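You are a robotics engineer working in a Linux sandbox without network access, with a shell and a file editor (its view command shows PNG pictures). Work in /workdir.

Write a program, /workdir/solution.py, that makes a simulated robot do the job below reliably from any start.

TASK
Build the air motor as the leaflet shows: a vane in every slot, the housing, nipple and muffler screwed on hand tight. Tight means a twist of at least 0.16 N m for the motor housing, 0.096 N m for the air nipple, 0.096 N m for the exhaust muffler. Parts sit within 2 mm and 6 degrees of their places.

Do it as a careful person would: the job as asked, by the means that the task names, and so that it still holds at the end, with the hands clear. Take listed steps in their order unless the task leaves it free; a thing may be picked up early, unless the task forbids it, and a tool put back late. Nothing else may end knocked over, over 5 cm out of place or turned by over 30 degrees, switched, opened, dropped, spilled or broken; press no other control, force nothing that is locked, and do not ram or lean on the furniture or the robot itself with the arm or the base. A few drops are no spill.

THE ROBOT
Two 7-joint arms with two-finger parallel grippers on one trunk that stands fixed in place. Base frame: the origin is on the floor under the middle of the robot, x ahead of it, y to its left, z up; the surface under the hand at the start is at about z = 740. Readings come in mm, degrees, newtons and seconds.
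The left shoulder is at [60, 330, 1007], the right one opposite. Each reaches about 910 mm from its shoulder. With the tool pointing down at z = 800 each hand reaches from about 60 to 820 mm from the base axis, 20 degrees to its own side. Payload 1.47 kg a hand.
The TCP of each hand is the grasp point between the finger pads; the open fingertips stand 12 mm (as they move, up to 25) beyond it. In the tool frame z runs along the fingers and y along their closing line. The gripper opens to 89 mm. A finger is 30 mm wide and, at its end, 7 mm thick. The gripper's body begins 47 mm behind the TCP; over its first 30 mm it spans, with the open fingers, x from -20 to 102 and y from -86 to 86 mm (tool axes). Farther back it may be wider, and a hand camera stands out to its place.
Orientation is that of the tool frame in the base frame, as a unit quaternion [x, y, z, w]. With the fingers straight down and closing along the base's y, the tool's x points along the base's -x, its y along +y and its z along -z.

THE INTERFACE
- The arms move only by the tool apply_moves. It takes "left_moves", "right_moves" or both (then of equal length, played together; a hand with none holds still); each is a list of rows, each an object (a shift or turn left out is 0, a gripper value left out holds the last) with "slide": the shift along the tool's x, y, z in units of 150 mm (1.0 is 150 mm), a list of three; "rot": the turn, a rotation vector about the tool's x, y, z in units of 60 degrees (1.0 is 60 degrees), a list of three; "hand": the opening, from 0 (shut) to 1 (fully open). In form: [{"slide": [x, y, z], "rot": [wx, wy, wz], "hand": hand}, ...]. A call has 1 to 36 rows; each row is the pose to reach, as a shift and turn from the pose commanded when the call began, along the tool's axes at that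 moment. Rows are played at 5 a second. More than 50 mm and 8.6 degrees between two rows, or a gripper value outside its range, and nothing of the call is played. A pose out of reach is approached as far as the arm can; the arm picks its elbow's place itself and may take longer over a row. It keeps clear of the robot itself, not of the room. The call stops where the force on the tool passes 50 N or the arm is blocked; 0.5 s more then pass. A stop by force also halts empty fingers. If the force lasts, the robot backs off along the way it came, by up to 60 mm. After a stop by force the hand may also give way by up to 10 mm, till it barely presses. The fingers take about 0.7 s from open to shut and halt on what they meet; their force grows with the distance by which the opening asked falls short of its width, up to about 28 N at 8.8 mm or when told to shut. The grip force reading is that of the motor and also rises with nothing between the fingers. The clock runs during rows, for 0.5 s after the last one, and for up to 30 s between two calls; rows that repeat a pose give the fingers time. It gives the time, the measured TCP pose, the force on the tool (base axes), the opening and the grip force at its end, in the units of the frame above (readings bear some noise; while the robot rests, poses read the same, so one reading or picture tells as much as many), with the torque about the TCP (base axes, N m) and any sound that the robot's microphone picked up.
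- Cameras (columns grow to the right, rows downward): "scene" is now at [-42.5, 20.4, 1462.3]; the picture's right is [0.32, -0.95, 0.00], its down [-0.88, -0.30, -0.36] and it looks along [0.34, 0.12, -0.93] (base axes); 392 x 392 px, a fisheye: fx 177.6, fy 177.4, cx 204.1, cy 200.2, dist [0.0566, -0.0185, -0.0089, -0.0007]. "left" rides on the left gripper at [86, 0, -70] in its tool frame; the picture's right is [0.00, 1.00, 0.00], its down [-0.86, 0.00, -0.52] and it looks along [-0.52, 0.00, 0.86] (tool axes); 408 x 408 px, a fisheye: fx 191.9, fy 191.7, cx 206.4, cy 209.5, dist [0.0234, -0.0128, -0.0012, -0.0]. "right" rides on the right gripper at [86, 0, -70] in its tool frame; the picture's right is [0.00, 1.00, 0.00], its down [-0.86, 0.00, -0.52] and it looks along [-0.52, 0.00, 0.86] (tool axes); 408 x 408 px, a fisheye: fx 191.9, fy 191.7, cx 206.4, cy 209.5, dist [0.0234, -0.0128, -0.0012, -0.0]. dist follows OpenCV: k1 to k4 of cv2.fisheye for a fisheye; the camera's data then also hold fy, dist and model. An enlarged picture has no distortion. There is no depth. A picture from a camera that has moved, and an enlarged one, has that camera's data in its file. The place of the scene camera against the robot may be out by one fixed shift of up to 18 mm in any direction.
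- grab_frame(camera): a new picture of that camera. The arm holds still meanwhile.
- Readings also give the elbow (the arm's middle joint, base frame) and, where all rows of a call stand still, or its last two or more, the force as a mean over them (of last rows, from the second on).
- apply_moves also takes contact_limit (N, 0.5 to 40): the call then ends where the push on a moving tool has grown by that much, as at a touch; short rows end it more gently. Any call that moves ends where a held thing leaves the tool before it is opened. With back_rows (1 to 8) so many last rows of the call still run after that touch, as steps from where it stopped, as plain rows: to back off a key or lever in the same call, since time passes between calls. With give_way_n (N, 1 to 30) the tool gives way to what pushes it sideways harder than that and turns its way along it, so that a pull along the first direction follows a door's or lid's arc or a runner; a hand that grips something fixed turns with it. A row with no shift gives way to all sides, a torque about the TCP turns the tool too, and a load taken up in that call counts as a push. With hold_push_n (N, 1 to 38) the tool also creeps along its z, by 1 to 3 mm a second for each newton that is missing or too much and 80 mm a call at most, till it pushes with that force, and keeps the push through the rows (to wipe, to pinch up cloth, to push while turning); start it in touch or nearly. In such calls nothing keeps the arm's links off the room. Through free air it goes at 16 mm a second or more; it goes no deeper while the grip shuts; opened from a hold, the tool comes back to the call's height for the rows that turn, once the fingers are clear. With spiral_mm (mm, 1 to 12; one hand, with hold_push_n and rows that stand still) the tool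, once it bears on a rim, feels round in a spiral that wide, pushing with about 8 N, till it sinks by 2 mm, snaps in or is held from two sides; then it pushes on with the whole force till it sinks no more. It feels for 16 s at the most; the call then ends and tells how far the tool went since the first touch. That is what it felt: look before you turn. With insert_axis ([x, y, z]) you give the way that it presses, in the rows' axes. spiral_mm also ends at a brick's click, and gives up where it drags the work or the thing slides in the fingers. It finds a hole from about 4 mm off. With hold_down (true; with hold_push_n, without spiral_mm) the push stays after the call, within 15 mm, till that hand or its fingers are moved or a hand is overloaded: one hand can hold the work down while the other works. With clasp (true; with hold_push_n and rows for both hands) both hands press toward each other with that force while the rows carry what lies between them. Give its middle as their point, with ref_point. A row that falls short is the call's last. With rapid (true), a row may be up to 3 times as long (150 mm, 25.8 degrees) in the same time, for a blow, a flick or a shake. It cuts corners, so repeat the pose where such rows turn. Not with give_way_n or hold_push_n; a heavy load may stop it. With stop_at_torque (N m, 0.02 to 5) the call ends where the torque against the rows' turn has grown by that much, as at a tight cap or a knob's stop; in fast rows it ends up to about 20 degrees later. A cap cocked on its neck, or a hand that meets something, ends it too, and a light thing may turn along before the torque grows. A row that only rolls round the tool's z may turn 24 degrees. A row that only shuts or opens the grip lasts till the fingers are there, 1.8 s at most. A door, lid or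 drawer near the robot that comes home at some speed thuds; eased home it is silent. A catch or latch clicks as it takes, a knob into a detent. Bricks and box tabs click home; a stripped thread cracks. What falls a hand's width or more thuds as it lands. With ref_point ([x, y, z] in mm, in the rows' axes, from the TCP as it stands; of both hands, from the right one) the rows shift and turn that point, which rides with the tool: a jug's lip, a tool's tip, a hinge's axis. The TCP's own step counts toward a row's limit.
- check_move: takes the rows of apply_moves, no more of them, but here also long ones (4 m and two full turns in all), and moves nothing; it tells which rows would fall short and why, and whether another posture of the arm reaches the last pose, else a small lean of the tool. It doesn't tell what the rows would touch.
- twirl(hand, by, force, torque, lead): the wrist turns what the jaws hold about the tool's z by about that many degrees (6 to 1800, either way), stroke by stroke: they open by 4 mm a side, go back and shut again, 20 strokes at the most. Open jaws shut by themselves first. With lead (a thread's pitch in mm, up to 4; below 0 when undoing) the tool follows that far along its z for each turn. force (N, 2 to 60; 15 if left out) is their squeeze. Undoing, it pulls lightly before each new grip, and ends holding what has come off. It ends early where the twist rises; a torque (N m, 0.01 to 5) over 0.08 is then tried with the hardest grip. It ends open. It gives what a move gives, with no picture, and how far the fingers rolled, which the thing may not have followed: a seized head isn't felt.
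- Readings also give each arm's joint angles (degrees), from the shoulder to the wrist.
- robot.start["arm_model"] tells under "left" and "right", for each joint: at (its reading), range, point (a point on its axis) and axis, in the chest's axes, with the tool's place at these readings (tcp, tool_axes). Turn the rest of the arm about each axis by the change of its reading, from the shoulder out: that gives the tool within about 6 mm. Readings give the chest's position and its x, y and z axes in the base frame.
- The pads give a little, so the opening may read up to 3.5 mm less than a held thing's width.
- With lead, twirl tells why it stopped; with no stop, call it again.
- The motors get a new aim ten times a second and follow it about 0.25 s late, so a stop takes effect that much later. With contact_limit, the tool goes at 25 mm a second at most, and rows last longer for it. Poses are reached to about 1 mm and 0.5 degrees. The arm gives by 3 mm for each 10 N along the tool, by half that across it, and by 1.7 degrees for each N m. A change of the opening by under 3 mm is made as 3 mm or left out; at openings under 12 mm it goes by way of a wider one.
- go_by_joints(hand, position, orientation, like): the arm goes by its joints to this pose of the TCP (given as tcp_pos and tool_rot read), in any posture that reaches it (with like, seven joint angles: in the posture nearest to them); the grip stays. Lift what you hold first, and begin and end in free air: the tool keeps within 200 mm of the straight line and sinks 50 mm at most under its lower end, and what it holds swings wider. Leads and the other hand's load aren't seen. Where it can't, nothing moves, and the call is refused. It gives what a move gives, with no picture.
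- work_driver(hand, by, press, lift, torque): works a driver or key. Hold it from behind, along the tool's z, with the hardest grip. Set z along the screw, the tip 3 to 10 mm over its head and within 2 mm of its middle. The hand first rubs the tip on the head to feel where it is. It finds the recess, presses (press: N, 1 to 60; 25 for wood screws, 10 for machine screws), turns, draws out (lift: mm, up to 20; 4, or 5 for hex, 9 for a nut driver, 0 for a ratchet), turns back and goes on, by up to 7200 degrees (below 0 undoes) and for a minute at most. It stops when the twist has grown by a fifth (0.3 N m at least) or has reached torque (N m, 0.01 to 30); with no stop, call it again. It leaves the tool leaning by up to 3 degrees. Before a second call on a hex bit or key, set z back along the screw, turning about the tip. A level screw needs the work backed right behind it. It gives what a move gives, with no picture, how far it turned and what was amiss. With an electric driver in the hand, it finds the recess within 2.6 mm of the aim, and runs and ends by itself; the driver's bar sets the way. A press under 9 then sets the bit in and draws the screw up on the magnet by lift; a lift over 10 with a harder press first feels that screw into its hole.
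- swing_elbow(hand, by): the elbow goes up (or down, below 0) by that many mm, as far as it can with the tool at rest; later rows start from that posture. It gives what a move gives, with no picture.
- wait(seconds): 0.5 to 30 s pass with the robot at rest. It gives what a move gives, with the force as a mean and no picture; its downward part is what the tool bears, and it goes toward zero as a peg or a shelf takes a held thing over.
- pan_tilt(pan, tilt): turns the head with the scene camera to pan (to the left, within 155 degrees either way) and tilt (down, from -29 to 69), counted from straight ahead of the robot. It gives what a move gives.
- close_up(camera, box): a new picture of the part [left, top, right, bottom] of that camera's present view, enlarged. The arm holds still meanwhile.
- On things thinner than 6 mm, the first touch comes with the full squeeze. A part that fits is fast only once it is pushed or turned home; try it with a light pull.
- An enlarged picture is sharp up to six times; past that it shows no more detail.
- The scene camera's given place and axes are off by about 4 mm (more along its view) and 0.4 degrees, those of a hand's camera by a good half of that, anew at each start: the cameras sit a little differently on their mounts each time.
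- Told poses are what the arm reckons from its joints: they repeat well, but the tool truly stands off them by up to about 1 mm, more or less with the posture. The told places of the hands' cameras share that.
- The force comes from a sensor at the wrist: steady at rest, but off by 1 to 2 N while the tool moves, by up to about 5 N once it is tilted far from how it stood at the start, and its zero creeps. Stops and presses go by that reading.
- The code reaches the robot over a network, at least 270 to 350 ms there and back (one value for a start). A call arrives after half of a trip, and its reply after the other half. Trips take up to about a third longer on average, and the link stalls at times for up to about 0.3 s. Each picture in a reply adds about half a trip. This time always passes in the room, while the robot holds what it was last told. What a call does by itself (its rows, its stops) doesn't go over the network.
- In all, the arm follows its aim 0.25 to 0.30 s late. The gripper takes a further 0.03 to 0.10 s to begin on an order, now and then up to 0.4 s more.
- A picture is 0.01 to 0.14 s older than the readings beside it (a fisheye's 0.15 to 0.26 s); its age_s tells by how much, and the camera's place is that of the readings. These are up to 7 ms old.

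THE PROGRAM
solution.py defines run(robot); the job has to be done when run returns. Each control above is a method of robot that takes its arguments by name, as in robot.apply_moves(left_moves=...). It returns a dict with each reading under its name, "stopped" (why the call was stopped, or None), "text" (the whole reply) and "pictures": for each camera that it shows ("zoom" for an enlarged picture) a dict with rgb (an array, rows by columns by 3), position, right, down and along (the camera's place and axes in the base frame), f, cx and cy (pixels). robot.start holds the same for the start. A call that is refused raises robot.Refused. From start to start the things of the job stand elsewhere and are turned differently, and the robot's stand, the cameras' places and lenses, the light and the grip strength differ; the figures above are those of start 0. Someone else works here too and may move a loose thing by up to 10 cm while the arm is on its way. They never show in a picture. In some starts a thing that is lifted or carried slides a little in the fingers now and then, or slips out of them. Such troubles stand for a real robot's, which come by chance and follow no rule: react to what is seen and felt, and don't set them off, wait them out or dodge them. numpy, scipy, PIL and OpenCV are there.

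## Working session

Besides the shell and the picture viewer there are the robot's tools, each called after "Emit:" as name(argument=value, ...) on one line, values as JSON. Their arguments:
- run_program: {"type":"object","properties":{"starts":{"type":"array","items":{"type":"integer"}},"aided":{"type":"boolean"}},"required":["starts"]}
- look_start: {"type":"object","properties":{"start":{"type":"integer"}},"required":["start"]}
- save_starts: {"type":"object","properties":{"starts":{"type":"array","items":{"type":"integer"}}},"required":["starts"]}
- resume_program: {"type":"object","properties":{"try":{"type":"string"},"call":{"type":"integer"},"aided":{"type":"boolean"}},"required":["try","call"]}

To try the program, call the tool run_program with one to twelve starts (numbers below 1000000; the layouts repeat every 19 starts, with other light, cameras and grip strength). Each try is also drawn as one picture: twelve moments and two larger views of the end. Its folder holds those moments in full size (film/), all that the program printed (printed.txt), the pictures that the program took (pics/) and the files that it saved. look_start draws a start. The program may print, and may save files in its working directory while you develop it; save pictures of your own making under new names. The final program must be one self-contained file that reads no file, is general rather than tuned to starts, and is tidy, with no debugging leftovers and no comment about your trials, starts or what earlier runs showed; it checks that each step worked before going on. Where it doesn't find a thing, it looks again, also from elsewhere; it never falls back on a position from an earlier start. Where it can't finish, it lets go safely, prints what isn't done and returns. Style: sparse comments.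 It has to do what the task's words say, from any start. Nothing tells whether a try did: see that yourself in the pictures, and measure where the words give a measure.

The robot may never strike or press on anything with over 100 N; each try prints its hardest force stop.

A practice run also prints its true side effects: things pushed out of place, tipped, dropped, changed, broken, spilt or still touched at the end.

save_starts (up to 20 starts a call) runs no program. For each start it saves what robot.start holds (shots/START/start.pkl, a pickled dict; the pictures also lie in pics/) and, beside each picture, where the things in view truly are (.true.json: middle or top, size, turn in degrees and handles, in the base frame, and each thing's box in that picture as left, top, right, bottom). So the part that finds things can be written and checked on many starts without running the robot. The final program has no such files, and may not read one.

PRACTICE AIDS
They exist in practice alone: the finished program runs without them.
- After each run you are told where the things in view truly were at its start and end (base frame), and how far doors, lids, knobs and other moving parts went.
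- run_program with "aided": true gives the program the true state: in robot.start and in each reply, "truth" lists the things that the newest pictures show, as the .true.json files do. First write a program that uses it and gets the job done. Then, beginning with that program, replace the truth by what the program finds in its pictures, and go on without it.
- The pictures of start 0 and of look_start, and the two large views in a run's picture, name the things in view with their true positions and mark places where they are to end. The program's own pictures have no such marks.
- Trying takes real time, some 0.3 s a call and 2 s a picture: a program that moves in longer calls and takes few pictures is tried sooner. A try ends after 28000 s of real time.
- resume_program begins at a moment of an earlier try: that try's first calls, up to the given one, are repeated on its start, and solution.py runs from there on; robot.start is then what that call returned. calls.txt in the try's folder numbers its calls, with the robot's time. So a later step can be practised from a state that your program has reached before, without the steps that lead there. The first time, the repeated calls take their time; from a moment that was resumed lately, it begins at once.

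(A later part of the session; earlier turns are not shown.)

```bash
cd /workdir && ls -la . src runs && cat src/a_geom.py src/b_shapes.py
```

```text
.:
total 104
drwxr-xr-x  9 agent agent 4096 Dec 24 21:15 .
drwxr-xr-x 22 root  root  4096 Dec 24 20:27 ..
drwxr-xr-x  2 agent agent 4096 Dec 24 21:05 __pycache__
-rw-r--r--  1 agent agent 4452 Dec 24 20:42 cal.py
-rw-r--r--  1 agent agent  391 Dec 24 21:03 dev.py
-rw-r--r--  1 agent agent 2782 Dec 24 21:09 devtools.py
-rw-r--r--  1 agent agent 1059 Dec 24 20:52 kin.py
-rw-r--r--  1 agent agent  670 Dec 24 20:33 layouts.py
-rw-r--r--  1 agent agent 3435 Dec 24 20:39 lib0.py
-rw-r--r--  1 agent agent  734 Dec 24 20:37 mont.py
drwxr-xr-x  2 agent agent 4096 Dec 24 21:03 old
-rwxr-xr-x  1 agent agent  200 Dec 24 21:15 par.sh
drwxr-xr-x  2 agent agent 4096 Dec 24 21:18 pics
drwxr-xr-x 27 agent agent 4096 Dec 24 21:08 runs
drwxr-xr-x 21 agent agent 4096 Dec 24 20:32 shots
-rw-r--r--  1 agent agent 1336 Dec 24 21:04 solution.py
drwxr-xr-x  2 agent agent 4096 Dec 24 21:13 src
drwxr-xr-x  3 agent agent 4096 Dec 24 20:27 start0
-rw-r--r--  1 agent agent 1127 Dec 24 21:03 t1.py
-rw-r--r--  1 agent agent  394 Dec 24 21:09 t2.py
-rw-r--r--  1 agent agent 1461 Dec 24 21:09 t3.py
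-rw-r--r--  1 agent agent  949 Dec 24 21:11 t4.py
-rw-r--r--  1 agent agent 1747 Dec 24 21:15 t5.py
-rw-r--r--  1 agent agent  276 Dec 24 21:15 t6.py

runs:
total 108
drwxr-xr-x 27 agent agent 4096 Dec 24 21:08 .
drwxr-xr-x  9 agent agent 4096 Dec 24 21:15 ..
drwxr-xr-x  3 agent agent 4096 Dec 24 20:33 002_start1
drwxr-xr-x  4 agent agent 4096 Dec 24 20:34 003_start1
drwxr-xr-x  4 agent agent 4096 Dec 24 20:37 004_start1
drwxr-xr-x  4 agent agent 4096 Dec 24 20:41 005_start1
drwxr-xr-x  4 agent agent 4096 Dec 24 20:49 006_start1
drwxr-xr-x  4 agent agent 4096 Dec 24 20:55 007_start1
drwxr-xr-x  4 agent agent 4096 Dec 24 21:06 008_start0
drwxr-xr-x  4 agent agent 4096 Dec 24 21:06 008_start1
drwxr-xr-x  4 agent agent 4096 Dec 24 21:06 008_start10
drwxr-xr-x  4 agent agent 4096 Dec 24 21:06 008_start11
drwxr-xr-x  4 agent agent 4096 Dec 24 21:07 008_start2
drwxr-xr-x  4 agent agent 4096 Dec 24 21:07 008_start3
drwxr-xr-x  4 agent agent 4096 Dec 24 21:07 008_start4
drwxr-xr-x  4 agent agent 4096 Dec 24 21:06 008_start5
drwxr-xr-x  4 agent agent 4096 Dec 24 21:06 008_start6
drwxr-xr-x  4 agent agent 4096 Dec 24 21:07 008_start7
drwxr-xr-x  4 agent agent 4096 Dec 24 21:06 008_start8
drwxr-xr-x  4 agent agent 4096 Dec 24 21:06 008_start9
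drwxr-xr-x  4 agent agent 4096 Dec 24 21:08 009_start12
drwxr-xr-x  4 agent agent 4096 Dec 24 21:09 009_start13
drwxr-xr-x  4 agent agent 4096 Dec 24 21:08 009_start14
drwxr-xr-x  4 agent agent 4096 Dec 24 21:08 009_start15
drwxr-xr-x  4 agent agent 4096 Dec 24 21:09 009_start16
drwxr-xr-x  4 agent agent 4096 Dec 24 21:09 009_start17
drwxr-xr-x  4 agent agent 4096 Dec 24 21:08 009_start18

src:
total 52
drwxr-xr-x 2 agent agent 4096 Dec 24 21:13 .
drwxr-xr-x 9 agent agent 4096 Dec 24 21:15 ..
-rw-r--r-- 1 agent agent 1683 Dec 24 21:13 a_geom.py
-rw-r--r-- 1 agent agent 8388 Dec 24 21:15 b_shapes.py
-rw-r--r-- 1 agent agent 8899 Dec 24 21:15 c_vision.py
-rw-r--r-- 1 agent agent 4211 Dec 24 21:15 c_zfind.py
-rw-r--r-- 1 agent agent 7292 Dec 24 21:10 d_arm.py
"""Builds the air motor with two arms, guided by edge models of the parts in the hand cameras."""
import math
from functools import cached_property, lru_cache, reduce
from itertools import product

import cv2
import numpy as np
from scipy.spatial.transform import Rotation

inv = np.linalg.inv
norm = np.linalg.norm
X, Y, Z = np.eye(3)


class Trouble(Exception):
    """A step did not work and may be tried again."""


# ---------------------------------------------------------------- poses (4 x 4, mm and degrees)

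def pose(p=(0, 0, 0), R=np.eye(3)):
    T = np.eye(4)
    T[:3, :3], T[:3, 3] = R, p
    return T


def shift(x=0.0, y=0.0, z=0.0):
    return pose((x, y, z))


def turn(vector):
    return pose(R=cv2.Rodrigues(np.radians(np.asarray(vector, float)))[0])


def turn_of(T):
    return Rotation.from_matrix(T[:3, :3]).as_rotvec(degrees=True)


def spot(T):
    return T[:3, 3]


def apply(T, points):
    return np.asarray(points, float) @ T[:3, :3].T + spot(T)


def unit(v):
    return v / (norm(v, axis=-1, keepdims=True) + 1e-12)


def angle(a, b):
    return math.degrees(math.acos(np.clip(unit(a) @ unit(b), -1, 1)))


def heading(v):
    return math.degrees(math.atan2(v[1], v[0]))


def tilt(T):
    return angle(T[:3, 2], Z)


def wrap(degrees, period=360):
    return (degrees + period / 2) % period - period / 2


def aim(yaw=0.0, pitch=0.0):
    """Tool turned downward; at yaw 0 the camera is on the -x side and pitch leans the fingers to +x."""
    return turn(Z * yaw) @ turn(Y * (180 - pitch))


def yaw_of(tool):
    return heading(tool[:3, 1]) - 90


def grid(*axes):
    return np.stack(np.meshgrid(*axes, indexing='ij'), -1).reshape(-1, len(axes))


# ---------------------------------------------------------------- shapes

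def largest(*values):
    return reduce(np.maximum, values)


class Shape:
    """A thing in its own frame: solids for sight lines and clearance, edges for finding it in pictures."""

    def __init__(self, name, height=0.0, radius=0.0, period=360):
        self.name, self.height, self.radius, self.period = name, height, radius, period
        self.solids, self.flanks, self.edges = [], [], []

    def tube(self, r, z0, z1, top=None, bore=-99, x=0.0, bore_x=0.0, outlined=True):
        top = r if top is None else top
        self.solids.append(lambda a, b, c: largest(np.hypot(a - x, b) - np.interp(c, (z0, z1), (r, top)),
                                                   bore - np.hypot(a - bore_x, b), z0 - c, c - z1))
        if outlined:
            self.flanks.append((x, r, z0, top, z1))
        return self

    def block(self, xs, ys, zs):
        self.solids.append(lambda a, b, c: largest(xs[0] - a, a - xs[1], ys[0] - b, b - ys[1], zs[0] - c, c - zs[1]))
        return self

    def hexagon(self, across, z0, z1, levels):
        self.solids.append(lambda a, b, c: largest(np.maximum(abs(b), abs(a) * 0.866 + abs(b) * 0.5) - across / 2,
                                                   z0 - c, c - z1))
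        corners = [turn(Z * 60 * k)[:3, 0] * across / math.sqrt(3) for k in range(7)]
        for a, b in zip(corners, corners[1:]):
            for z in levels:
                self.line(a + Z * z, b + Z * z)
            self.line(a + Z * z0, a + Z * z1)
        return self

    def ring(self, z, *radii, x=0.0):
        for r in radii:
            a = np.linspace(0, 2 * np.pi, int(14 + 3 * r), endpoint=False)
            self.edges.append(np.c_[x + r * np.cos(a), r * np.sin(a), z + 0 * a, -np.sin(a), np.cos(a), 0 * a])
        return self

    def line(self, a, b, step=1.3):
        self.edges.append(line(a, b, step))
        return self

    def distance(self, points):
        return reduce(np.minimum, [solid(*np.moveaxis(points, -1, 0)) for solid in self.solids])

    def outline(self, eye):
        """Points and directions of all edges, with the flanks of round solids as seen from eye."""
        rows = list(self.edges)
        for x, r0, z0, r1, z1 in self.flanks:
            d = eye - X * x
            lean = (r0 + (r1 - r0) * (d[2] - z0) / (z1 - z0)) / (norm(d[:2]) + 1e-6)
            for side in (-1, 1) if abs(lean) < 0.9 else ():
                out = turn(Z * (heading(d) + side * math.degrees(math.acos(lean))))[:3, 0]
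                rows.append(line(X * x + out * r0 + Z * z0, X * x + out * r1 + Z * z1, 1.3 + r0 / 25))
        return np.vstack(rows)


def line(a, b, step):
    a, b = np.array(a, float), np.array(b, float)
    n = max(1, int(norm(b - a) / step))
    along = (np.arange(n)[:, None] + 1) / (n + 1)
    return np.c_[a + along * (b - a), np.tile(unit(b - a), (n, 1))]


# Heights above the manifold's foot; its x axis points to the dowel pin and the red IN port.
DECK, BOSS, PIN_TOP, PIN_X, PORT_X = 22.0, 34.0, 74.8, 24.65, 66.15


def manifold_shape():
    s = Shape('manifold', BOSS, 86).block((-82, 82), (-33, 33), (0, DECK))
    s.tube(29, DECK, BOSS, bore=13.1, outlined=False).tube(1.9, BOSS, PIN_TOP, x=PIN_X)
    s.ring(BOSS - 0.35, 28.62, 14.2)
    for k in (-1, 1):
        s.ring(DECK, 13.15, 7.9, x=k * PORT_X)
        s.line((-77, k * 32.85, DECK), (77, k * 32.85, DECK), 2.5).line((k * 81.9, -28, DECK), (k * 81.9, 28, DECK), 2.5)
    return s


def rotor_shape():
    s = Shape('rotor', 79.4, 20, 60).tube(5, 0, 7.6, outlined=False).tube(20, 7.6, 43.2).tube(4.95, 43.2, 78.3)
    s.ring(79.4, 3.6)
    for k in range(6):
        T = turn(Z * 60 * k)
        s.line(*apply(T, [(8.83, -2.05, 43.2), (8.83, 2.05, 43.2)]), 1.0)
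        for y in (-2.05, 2.05):
            s.line(*apply(T, [(8.83, y, 43.2), (19.6, y, 43.2)]), 1.0)
        a = np.radians(np.linspace(10, 50, 8) + 60 * k)
        s.edges.append(np.c_[19.7 * np.cos(a), 19.7 * np.sin(a), 43.2 + 0 * a, -np.sin(a), np.cos(a), 0 * a])
    return s


def vane_shape():
    s = Shape('vane', 35.6, 5.2, 180).block((-5, 5), (-1.5, 1.5), (0, 35.6))
    for k, z in product((-1, 1), (0, 35.6)):
        s.line((-5, 1.5 * k, z), (5, 1.5 * k, z), 0.9).line((5 * k, -1.5, z), (5 * k, 1.5, z), 0.5)
    for x, y in product((-5, 5), (-1.5, 1.5)):
        s.line((x, y, 0), (x, y, 35.6))
    return s


def fitting_shape(name, height):
    s = Shape(name, height, 10, 60).tube(6.1, 1, 9.1).ring(0, 5.1).ring(1, 6.1)
    return s.hexagon(17, 9.2, 20.3, (9.2, 20.3))


def rack_shape(long, wide, high):
    s = Shape('rack', high, long + 5, 180).block((-wide, wide), (-long, long), (0, high))
    for k in (-1, 1):
        s.line((k * wide, -long, high), (k * wide, long, high), 4).line((-wide, k * long, high), (wide, k * long, high))
    return s


def stand_shape(lean):
    """The room that a leaflet stand takes behind its front edge."""
    s = Shape('stand', 0, 500).line((0, -150, 0), (0, 150, 0), 3)
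    s.solids.append(lambda a, b, c: largest((np.minimum(lean * c, 120) - a) / math.hypot(1, lean), abs(b) - 260, c - 270))
    return s


MANIFOLD = manifold_shape()
BEARING = Shape('bearing', 8, 13, 0).tube(13, 0, 8, bore=5).ring(8, 12.66, 11.0, 6.91, 5.23)
LINER = (Shape('liner', 36, 28.9).tube(28.85, 0, 36, bore=23.5, bore_x=-3.04)
         .ring(36, 28.85).ring(36, 23.5, x=-3.04).ring(36, 2.63, x=PIN_X).ring(0, 28.85))
ROTOR = rotor_shape()
VANE = vane_shape()
PLATE = (Shape('end plate', 14.2, 28.9).tube(28.8, 0, 6, bore=5.4, outlined=False)
         .tube(16.4, 6, 14.2, bore=13.1).ring(6, 28.52, 5.9).ring(14.2, 16.13, 14.09).ring(6, 2.68, x=PIN_X))
HOUSING = (Shape('housing', 68.6, 32.4, 60).tube(32.35, 0, 56).hexagon(44.6, 56, 68.6, (68.6,))
           .ring(68.6, 6.47).ring(55.5, 32.35).ring(0, 32.35))
NIPPLE = (fitting_shape('nipple', 44.5).tube(5.8, 20.3, 27.8).tube(4.2, 29.4, 32.7).tube(5.5, 34.7, 37.8)
          .tube(4, 39.7, 44.5).ring(27.8, 5.8).ring(34.7, 5.5).ring(37.8, 5.5).ring(44.5, 4))
MUFFLER = (fitting_shape('muffler', 42.5).tube(7.75, 20.3, 40.2, top=6.2)
           .tube(6.2, 40.2, 42.5, top=4.5).ring(42.5, 4.5))
VANE_RACK = rack_shape(115, 19.7, 16.5)
BEARING_RACK = rack_shape(135.3, 28.1, 15)
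LEAFLET = stand_shape(0.24)
LEAFLET_BACK = stand_shape(0.8)


def tip(opening):
    """How far the fingertips stand beyond the TCP."""
    return math.sqrt(55 ** 2 - (opening / 2 - 9.03) ** 2) - 29.84


def open_fingers_shape():
    s = Shape('fingers')
    for k in (-1, 1):
        s.line((-13.5, 44.06 * k, -16), (-13.5, 44.06 * k, 6)).line((-9, 44.06 * k, 10), (9, 44.06 * k, 10))
        s.line((17.5, 50.44 * k, -6), (17.5, 50.44 * k, 5)).line((9.5, 57.3 * k, -17), (9.5, 57.3 * k, -5))
        s.line((16.2, 46.2 * k, 9.35), (16.2, 49.9 * k, 9.35), 0.4)
    return s


OPEN_FINGERS = open_fingers_shape()


@lru_cache(maxsize=None)
def fingers_shape(opening):
    s, h, end = Shape('fingers', 0, 110), opening / 2, tip(opening)
    s.solids.append(lambda a, b, c: largest(np.hypot(np.maximum(abs(a) - 12, 0), np.maximum(c - end + 5, 0)) - 5,
                                            h - abs(b), abs(b) - h - 6))
    s.solids.append(lambda a, b, c: largest(abs(a) - 9.5, h + 5 - abs(b), abs(b) - h - 13, c - end + 8))
    return s


@lru_cache(maxsize=None)
def hand_points(opening):
    """The surface of fingers, links, gripper body, camera and wrist in the tool frame."""
    h, end, span = opening / 2, tip(opening), np.linspace
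    corner = [(k * (11.5 + 5 * math.cos(a)), end - 5 + 5 * math.sin(a)) for k in (-1, 1) for a in span(0, np.pi / 2, 5)]
    plate = np.r_[corner, grid(span(-9, 9, 7), [end]), grid(span(-16.5, 16.5, 11), end - span(5, 38, 11))]
    side = np.vstack([np.insert(plate, 1, y, 1) for y in (h, h + 6)]
                     + [grid(span(-9.5, 9.5, 5), [h + 13], end - span(8, 40, 9)),
                        grid(span(-18, 18, 4), span(h, h + 20, 4), [end - 40]),
                        grid(span(-18, 18, 4), span(8, 57 + 0.33 * opening, 9), [-24, -38])])
    a = span(0, 2 * np.pi, 24, endpoint=False)
    wrist = [np.c_[48 * np.cos(a), 48 * np.sin(a), z + 0 * a] for z in span(-110, -290, 8)]
    return np.vstack([side, side * [1, -1, 1], grid(span(-21, 21, 5), span(-55, 55, 11), [-47, -75, -100]),
                      grid(span(30, 103, 7), span(-25, 25, 5), [-47, -75, -100]), *wrist])
```

```bash
cd /workdir && cat src/c_vision.py src/c_zfind.py
```

```text
# ---------------------------------------------------------------- pictures

SIGHT = 0.8 + 110 * np.linspace(0, 1, 50) ** 1.6
SIGHT_GAP = np.minimum(SIGHT / 4 - 0.5, 0.8)


class View:
    """An enlarged picture with its camera's pose."""

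    def __init__(self, picture, camera):
        self.rgb, self.camera = picture['rgb'], camera
        self.f, self.centre = picture['f'], np.array([picture['cx'], picture['cy']])
        self.size = self.rgb.shape[0]
        self.image = cv2.GaussianBlur(self.rgb.astype(np.float32), (0, 0), 0.8)
        gx, gy = (cv2.Sobel(self.image, cv2.CV_32F, *d) / 8 for d in ((1, 0), (0, 1)))
        self.slope = np.sqrt((gx * gx + gy * gy).sum(2))
        self.grain = max(0.6, float(np.percentile(self.slope, 30)))
        doubled = np.dstack([(gx * gx - gy * gy).sum(2), 2 * (gx * gy).sum(2)])
        self.flow = doubled / (self.slope ** 2 + (4 * self.grain) ** 2)[..., None]
        self.flows = {}

    def project(self, points):
        Q = (points - spot(self.camera)) @ self.camera[:3, :3]
        return self.centre + self.f * Q[..., :2] / np.maximum(Q[..., 2:], 1)

    def on_level(self, pixels, z):
        rays = np.insert((pixels - self.centre) / self.f, 2, 1, -1) @ self.camera[:3, :3].T
        return spot(self.camera) + rays * (z - self.camera[2, 3]) / np.minimum(rays[..., 2:], -0.05)

    def scale(self, point):
        """Pixels per mm at a point."""
        return self.f / max(30, (point - spot(self.camera)) @ self.camera[:3, 2])

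    def shows(self, pixels, margin=3):
        return ((pixels > margin) & (pixels < self.size - 1 - margin)).all(-1)

    @cached_property
    def colours(self):
        """How much each pixel has of each colour, judged against the grey of the bench."""
        logs = np.log(self.image + 6)
        grey = np.ptp(logs, axis=2) < 0.35
        r, g, b = np.moveaxis(logs - (np.median(logs[grey], 0) if grey.any() else 0), 2, 0)
        plain = cv2.erode((abs(r - b) < 0.3).astype(np.uint8), np.ones((5, 5)))
        masks = {'red': (r - g > 0.2) & (r - g > 2 * (g - b)), 'blue': b - r > 0.18,
                 'brass': (g - b > 0.25) & (r - g < 0.7),
                 'brown': (r - b > 0.3) & (r - g > 0.12) & (r - g < 2.5 * (g - b) + 0.3),
                 'bright': np.clip(2.5 * g, 0, 1) * plain, 'dark': np.clip(-1.5 * g - 0.2, 0, 1) * plain,
                 'steel': np.clip(self.slope / (10 * self.grain) - 0.4, 0, 1) * plain}
        return {name: mask.astype(np.float32) for name, mask in masks.items()}

    def share(self, colour, points):
        """The share of the points that have the colour."""
        pixels = self.project(np.asarray(points))[None]
        return float((sample(self.colours[colour], pixels) * self.shows(pixels)).mean())

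    def blurred_flow(self, blur):
        blur = round(blur * 2) / 2
        if blur not in self.flows:
            self.flows[blur] = cv2.GaussianBlur(self.flow, (0, 0), blur) if blur > 0.7 else self.flow
        return self.flows[blur]

    def unhidden(self, points, things, gap=SIGHT_GAP):
        """Which points have a free line of sight past the things."""
        sight = points[:, None] + unit(spot(self.camera) - points)[:, None] * SIGHT[:, None]
        clear = np.ones(len(points), bool)
        for shape, T in things:
            near = clear & (norm(points - spot(T), axis=1) < shape.radius + shape.height + SIGHT[-1])
            if near.any() and shape.solids:
                clear[near] = (shape.distance(apply(inv(T), sight[near])) > gap).all(1)
        return clear

    def edges(self, shape, T, others=()):
        """The shape's edge points (and directions) that neither it nor the others hide."""
        rows = shape.outline(apply(inv(T), spot(self.camera)))
        rows = rows[self.shows(self.project(apply(T, rows[:, :3])), -20)]
        rows = rows[self.unhidden(apply(T, rows[:, :3]), [(shape, T)], -0.25)]
        return rows[self.unhidden(apply(T, rows[:, :3]), others)]

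    def trace(self, rows, T):
        """Edge points in the base frame, their pixels and the edges' normals in the picture."""
        points = apply(T, rows[:, :3])
        pixels = self.project(points)
        along = unit(self.project(points + 0.1 * rows[:, 3:] @ T[:3, :3].T) - pixels)
        return points, pixels, along[:, ::-1] * [1, -1]

    def nearest_edges(self, pixels, normals, reach):
        """Offset along each normal to the best edge in reach, and whether there is one."""
        steps = np.arange(-math.ceil(reach) - 1, math.ceil(reach) + 1.1, 0.5)
        across = pixels[:, None] + steps[:, None] * normals[:, None]
        along = (normals[:, ::-1] * [1, -1])[:, None]
        profile = sum(sample(self.image, across + k * along) for k in (-2, -1, 0, 1, 2)) / 5
        g, steps = norm(profile[:, 2:] - profile[:, :-2], axis=2), steps[2:-2]
        a, b, c = g[:, :-2], g[:, 1:-1], g[:, 2:]
        worth = np.where((b > a) & (b >= c) & (b > 2.5 * self.grain), np.sqrt(b) * np.exp(-(steps / reach) ** 2), 0)
        best = np.arange(len(pixels)), worth.argmax(1)
        a, b, c = a[best], b[best], c[best]
        offsets = steps[best[1]] + 0.25 * (a - c) / np.minimum(a - 2 * b + c, -1e-6)
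        return offsets, (worth[best] > 0) & self.shows(pixels)

    def match(self, rows, T, shifts=np.zeros((1, 3)), blur=0.0):
        """How well the picture's edges run along the model's (-1 to 1), for each shift of it."""
        points, _, normals = self.trace(rows, T)
        pixels = self.project(points + shifts[:, None])
        doubled = np.c_[normals[:, 0] ** 2 - normals[:, 1] ** 2, 2 * normals.prod(1)]
        return ((sample(self.blurred_flow(blur), pixels) * doubled).sum(2) * self.shows(pixels)).mean(1)


def sample(image, pixels):
    pixels = pixels.astype(np.float32)
    return cv2.remap(image, pixels[..., 0], pixels[..., 1], cv2.INTER_LINEAR, borderMode=cv2.BORDER_REPLICATE)


def fit(views, shape, T, spread, others=(), reach=2.0, prior=None, axes=np.eye(3)):
    """Pose that lays the shape's edges on the pictures' edges, and how well they agree.

    spread says how far (along and about the given axes) the shape's middle may lie from the prior pose."""
    prior = T if prior is None else prior
    middle = Z * shape.height / 2
    frame = np.kron(np.eye(2), axes)
    stiffness = frame @ np.diag(1 / np.square(spread)) @ frame.T
    for k, part in enumerate((1, 0.7, 0.5, 0.35, 0.25, 0.15, 0, 0)):
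        if k in (0, 3, 6):
            seen = [(view, view.edges(shape, T, others)) for view in views]
            seen = [(view, rows) for view, rows in seen if len(rows) > 8]
        if not seen:
            return T, 0.0
        centre, slopes, misses, widths = apply(T, middle), [], [], []
        for view, rows in seen:
            points, pixels, normals = view.trace(rows, T)
            width = float(np.clip(part * reach * view.scale(centre), 2, 30))
            offsets, found = view.nearest_edges(pixels, normals, width)
            g = np.stack([((view.project(points + 0.01 * e) - pixels) * normals).sum(1) * 100 for e in np.eye(3)], 1)
            slopes.append(np.c_[g, np.radians(np.cross(points - centre, g))][found])
            misses.append(offsets[found])
            widths.append(np.full(found.sum(), width / 3))
        J, miss, width = np.vstack(slopes), np.concatenate(misses), np.concatenate(widths)
        off = np.r_[centre - apply(prior, middle), turn_of(T @ inv(prior))]
        step = np.zeros(6)
        for _ in range(4):
            weight = 25 / (len(miss) + 30) / (1 + ((miss - J @ step) / width) ** 2)
            step = np.linalg.solve(J.T @ (weight[:, None] * J) + stiffness, J.T @ (weight * miss) - stiffness @ off)
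        T = pose(centre + step[:3]) @ turn(step[3:]) @ pose(-centre) @ T
    return T, float(np.mean([view.match(rows, T)[0] for view, rows in seen]))


def search(view, shape, guesses, shifts, others=(), blur=1.0, keep=3):
    """The best few of the guessed poses, each at its best shift, with their scores."""
    found = []
    for T in guesses:
        rows = view.edges(shape, T, others)
        if len(rows) > 12:
            scores = view.match(rows[::1 + len(rows) // 120], T, shifts, blur * view.scale(spot(T)))
            found.append((scores.max(), pose(shifts[scores.argmax()]) @ T))
    return sorted(found, key=lambda item: -item[0])[:keep]


def disc(radius, step):
    points = grid(*[np.arange(-(radius // step), radius // step + 1) * step] * 2, [0])
    return points[norm(points, axis=1) <= radius]


def locate(view, shape, guesses, radius, spread, others=()):
    """Pose and score of a shape that stands within radius of one of the guesses."""
    step = max(0.6, radius / 14)
    starts = search(view, shape, guesses, disc(radius, step), others, step / 2)
    fits = [fit([view], shape, T, spread, others, 0.6 + step) for _, T in starts]
    return max(fits, key=lambda item: item[1], default=(guesses[0], 0.0))


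# ---------------------------------------------------------------- finding things on the bench

def spins(period, step):
    return [turn(Z * a) for a in np.arange(0, period or 1, step)]


def resting(shape, lean, height, rolls=(0,), step=15):
    """Poses of a shape that leans over by an angle, with its middle at a height above the origin."""
    return [S @ shift(z=height) @ turn(X * lean) @ turn(Z * roll) @ shift(z=-shape.height / 2)
            for S in spins(360, step) for roll in rolls]


# How each thing shows up from afar: its colour, the level and size of that patch, and its poses about the patch.
LOOKS = {
    MANIFOLD: ('bright', DECK, 60, spins(180, 5)),
    VANE_RACK: ('brown', 16, 90, [turn(Z * a) for a in range(-6, 7, 2)]),
    BEARING_RACK: ('brown', 15, 100, [turn(Z * a) for a in range(-6, 7, 2)]),
    BEARING: ('blue', 8, 12, [shift()]),
    LINER: ('dark', 20, 32, spins(360, 45)),
    PLATE: ('brass', 8, 29, [shift()]),
    HOUSING: ('red', 40, 36, spins(60, 10)),
    ROTOR: ('steel', 38, 24, spins(60, 10) + resting(ROTOR, 27, 37.6, (0, 20, 40), 30)),
    NIPPLE: ('steel', 9, 15, resting(NIPPLE, 90, 8.5, (0, 30))),
    MUFFLER: ('brass', 9, 15, resting(MUFFLER, 93, 8.2)),
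}
IN_RING = Shape('ring').ring(DECK, 10.5, x=PORT_X).edges[0][:, :3]


def middle_of(shape, T):
    return apply(T, Z * shape.height / 2)


def leeway(T):
    """How far a thing that rests on the bench may differ from a pose that was tried."""
    return (9, 9, 0.7, 0.2, 0.2, 15) if tilt(T) < 5 else (9, 9, 1.5, 8, 8, 15)


def find_hole(view, shape, T):
    """Turns a liner or end plate to where the picture shows its dowel hole."""
    level = 36 if shape is LINER else 6
    hole = Shape('hole').ring(level, 2.65, x=PIN_X).edges[0]
    return max((T @ S for S in spins(360, 2)), key=lambda S: view.match(hole, S, blur=view.scale(spot(S)) * 0.3)[0])


def patches(view, colour, level, size, wanted, known, count):
    """The most telling patches of a colour and size that the known things don't account for."""
    span = np.arange(-400, 400, 2.0)
    cells = view.on_level(np.full(2, view.size / 2), level) + grid(span, span, [0]).reshape(len(span), -1, 3)
    pixels = view.project(cells)
    mask = sample(view.colours[colour], pixels) * view.shows(pixels) * wanted(cells)
    mask[mask > 0] *= view.unhidden(cells[mask > 0], known, 3)
    patch = cv2.GaussianBlur(mask, (0, 0), size / 3.3) - cv2.GaussianBlur(mask, (0, 0), size / 1.6)
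    peaks = (patch == cv2.dilate(patch, np.ones((size // 2 * 2 + 1,) * 2))) & (patch > 0.02)
    return cells[peaks][np.argsort(-patch[peaks])[:count]]


def detect(view, shape, bench, wanted, known=(), count=3):
    """Scores and poses, best first, of the shape anywhere in the picture where wanted(points) holds."""
    colour, level, size, rests = LOOKS[shape]
    found = []
    for seed in patches(view, colour, bench + level, size, wanted, known, count):
        step = float(np.clip(2.2 / view.scale(seed), 1.2, 3))
        guesses = [shift(seed[0], seed[1], bench) @ T for T in rests]
        for _, T in search(view, shape, guesses, disc(4 + 0.45 * size, step), (), step / 2, 4):
            if shape in (LINER, PLATE):
                T = find_hole(view, shape, fit([view], shape, T, leeway(T), known, 0.6 + step)[0])
            T, score = fit([view], shape, T, leeway(T), known, 0.6 + step)
            if shape is MANIFOLD:
                T = max((T, T @ turn(Z * 180)), key=lambda S: view.share('red', apply(S, IN_RING)))
            found.append((score, T))
    return sorted(found, key=lambda item: -item[0])


def find_stand(views, shape, near):
    """A leaflet stand by its front edge: the first long straight edge behind the given point."""
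    offsets = np.arange(0, 130.0)
    best = pose(near + X * 10), np.inf
    for view, yaw in product(views, np.arange(-24, 25, 1.0)):
        T = pose(near) @ turn(Z * yaw)
        rows = shape.edges[0][view.shows(view.project(apply(T, shape.edges[0][:, :3]) + X * 50))]
        if len(rows) > 55:
            hits = offsets[view.match(rows, T, offsets[:, None] * X) > 0.55]
            if len(hits) and hits[0] < best[1]:
                best = shift(hits[0]) @ T, hits[0]
    return best[0]
```

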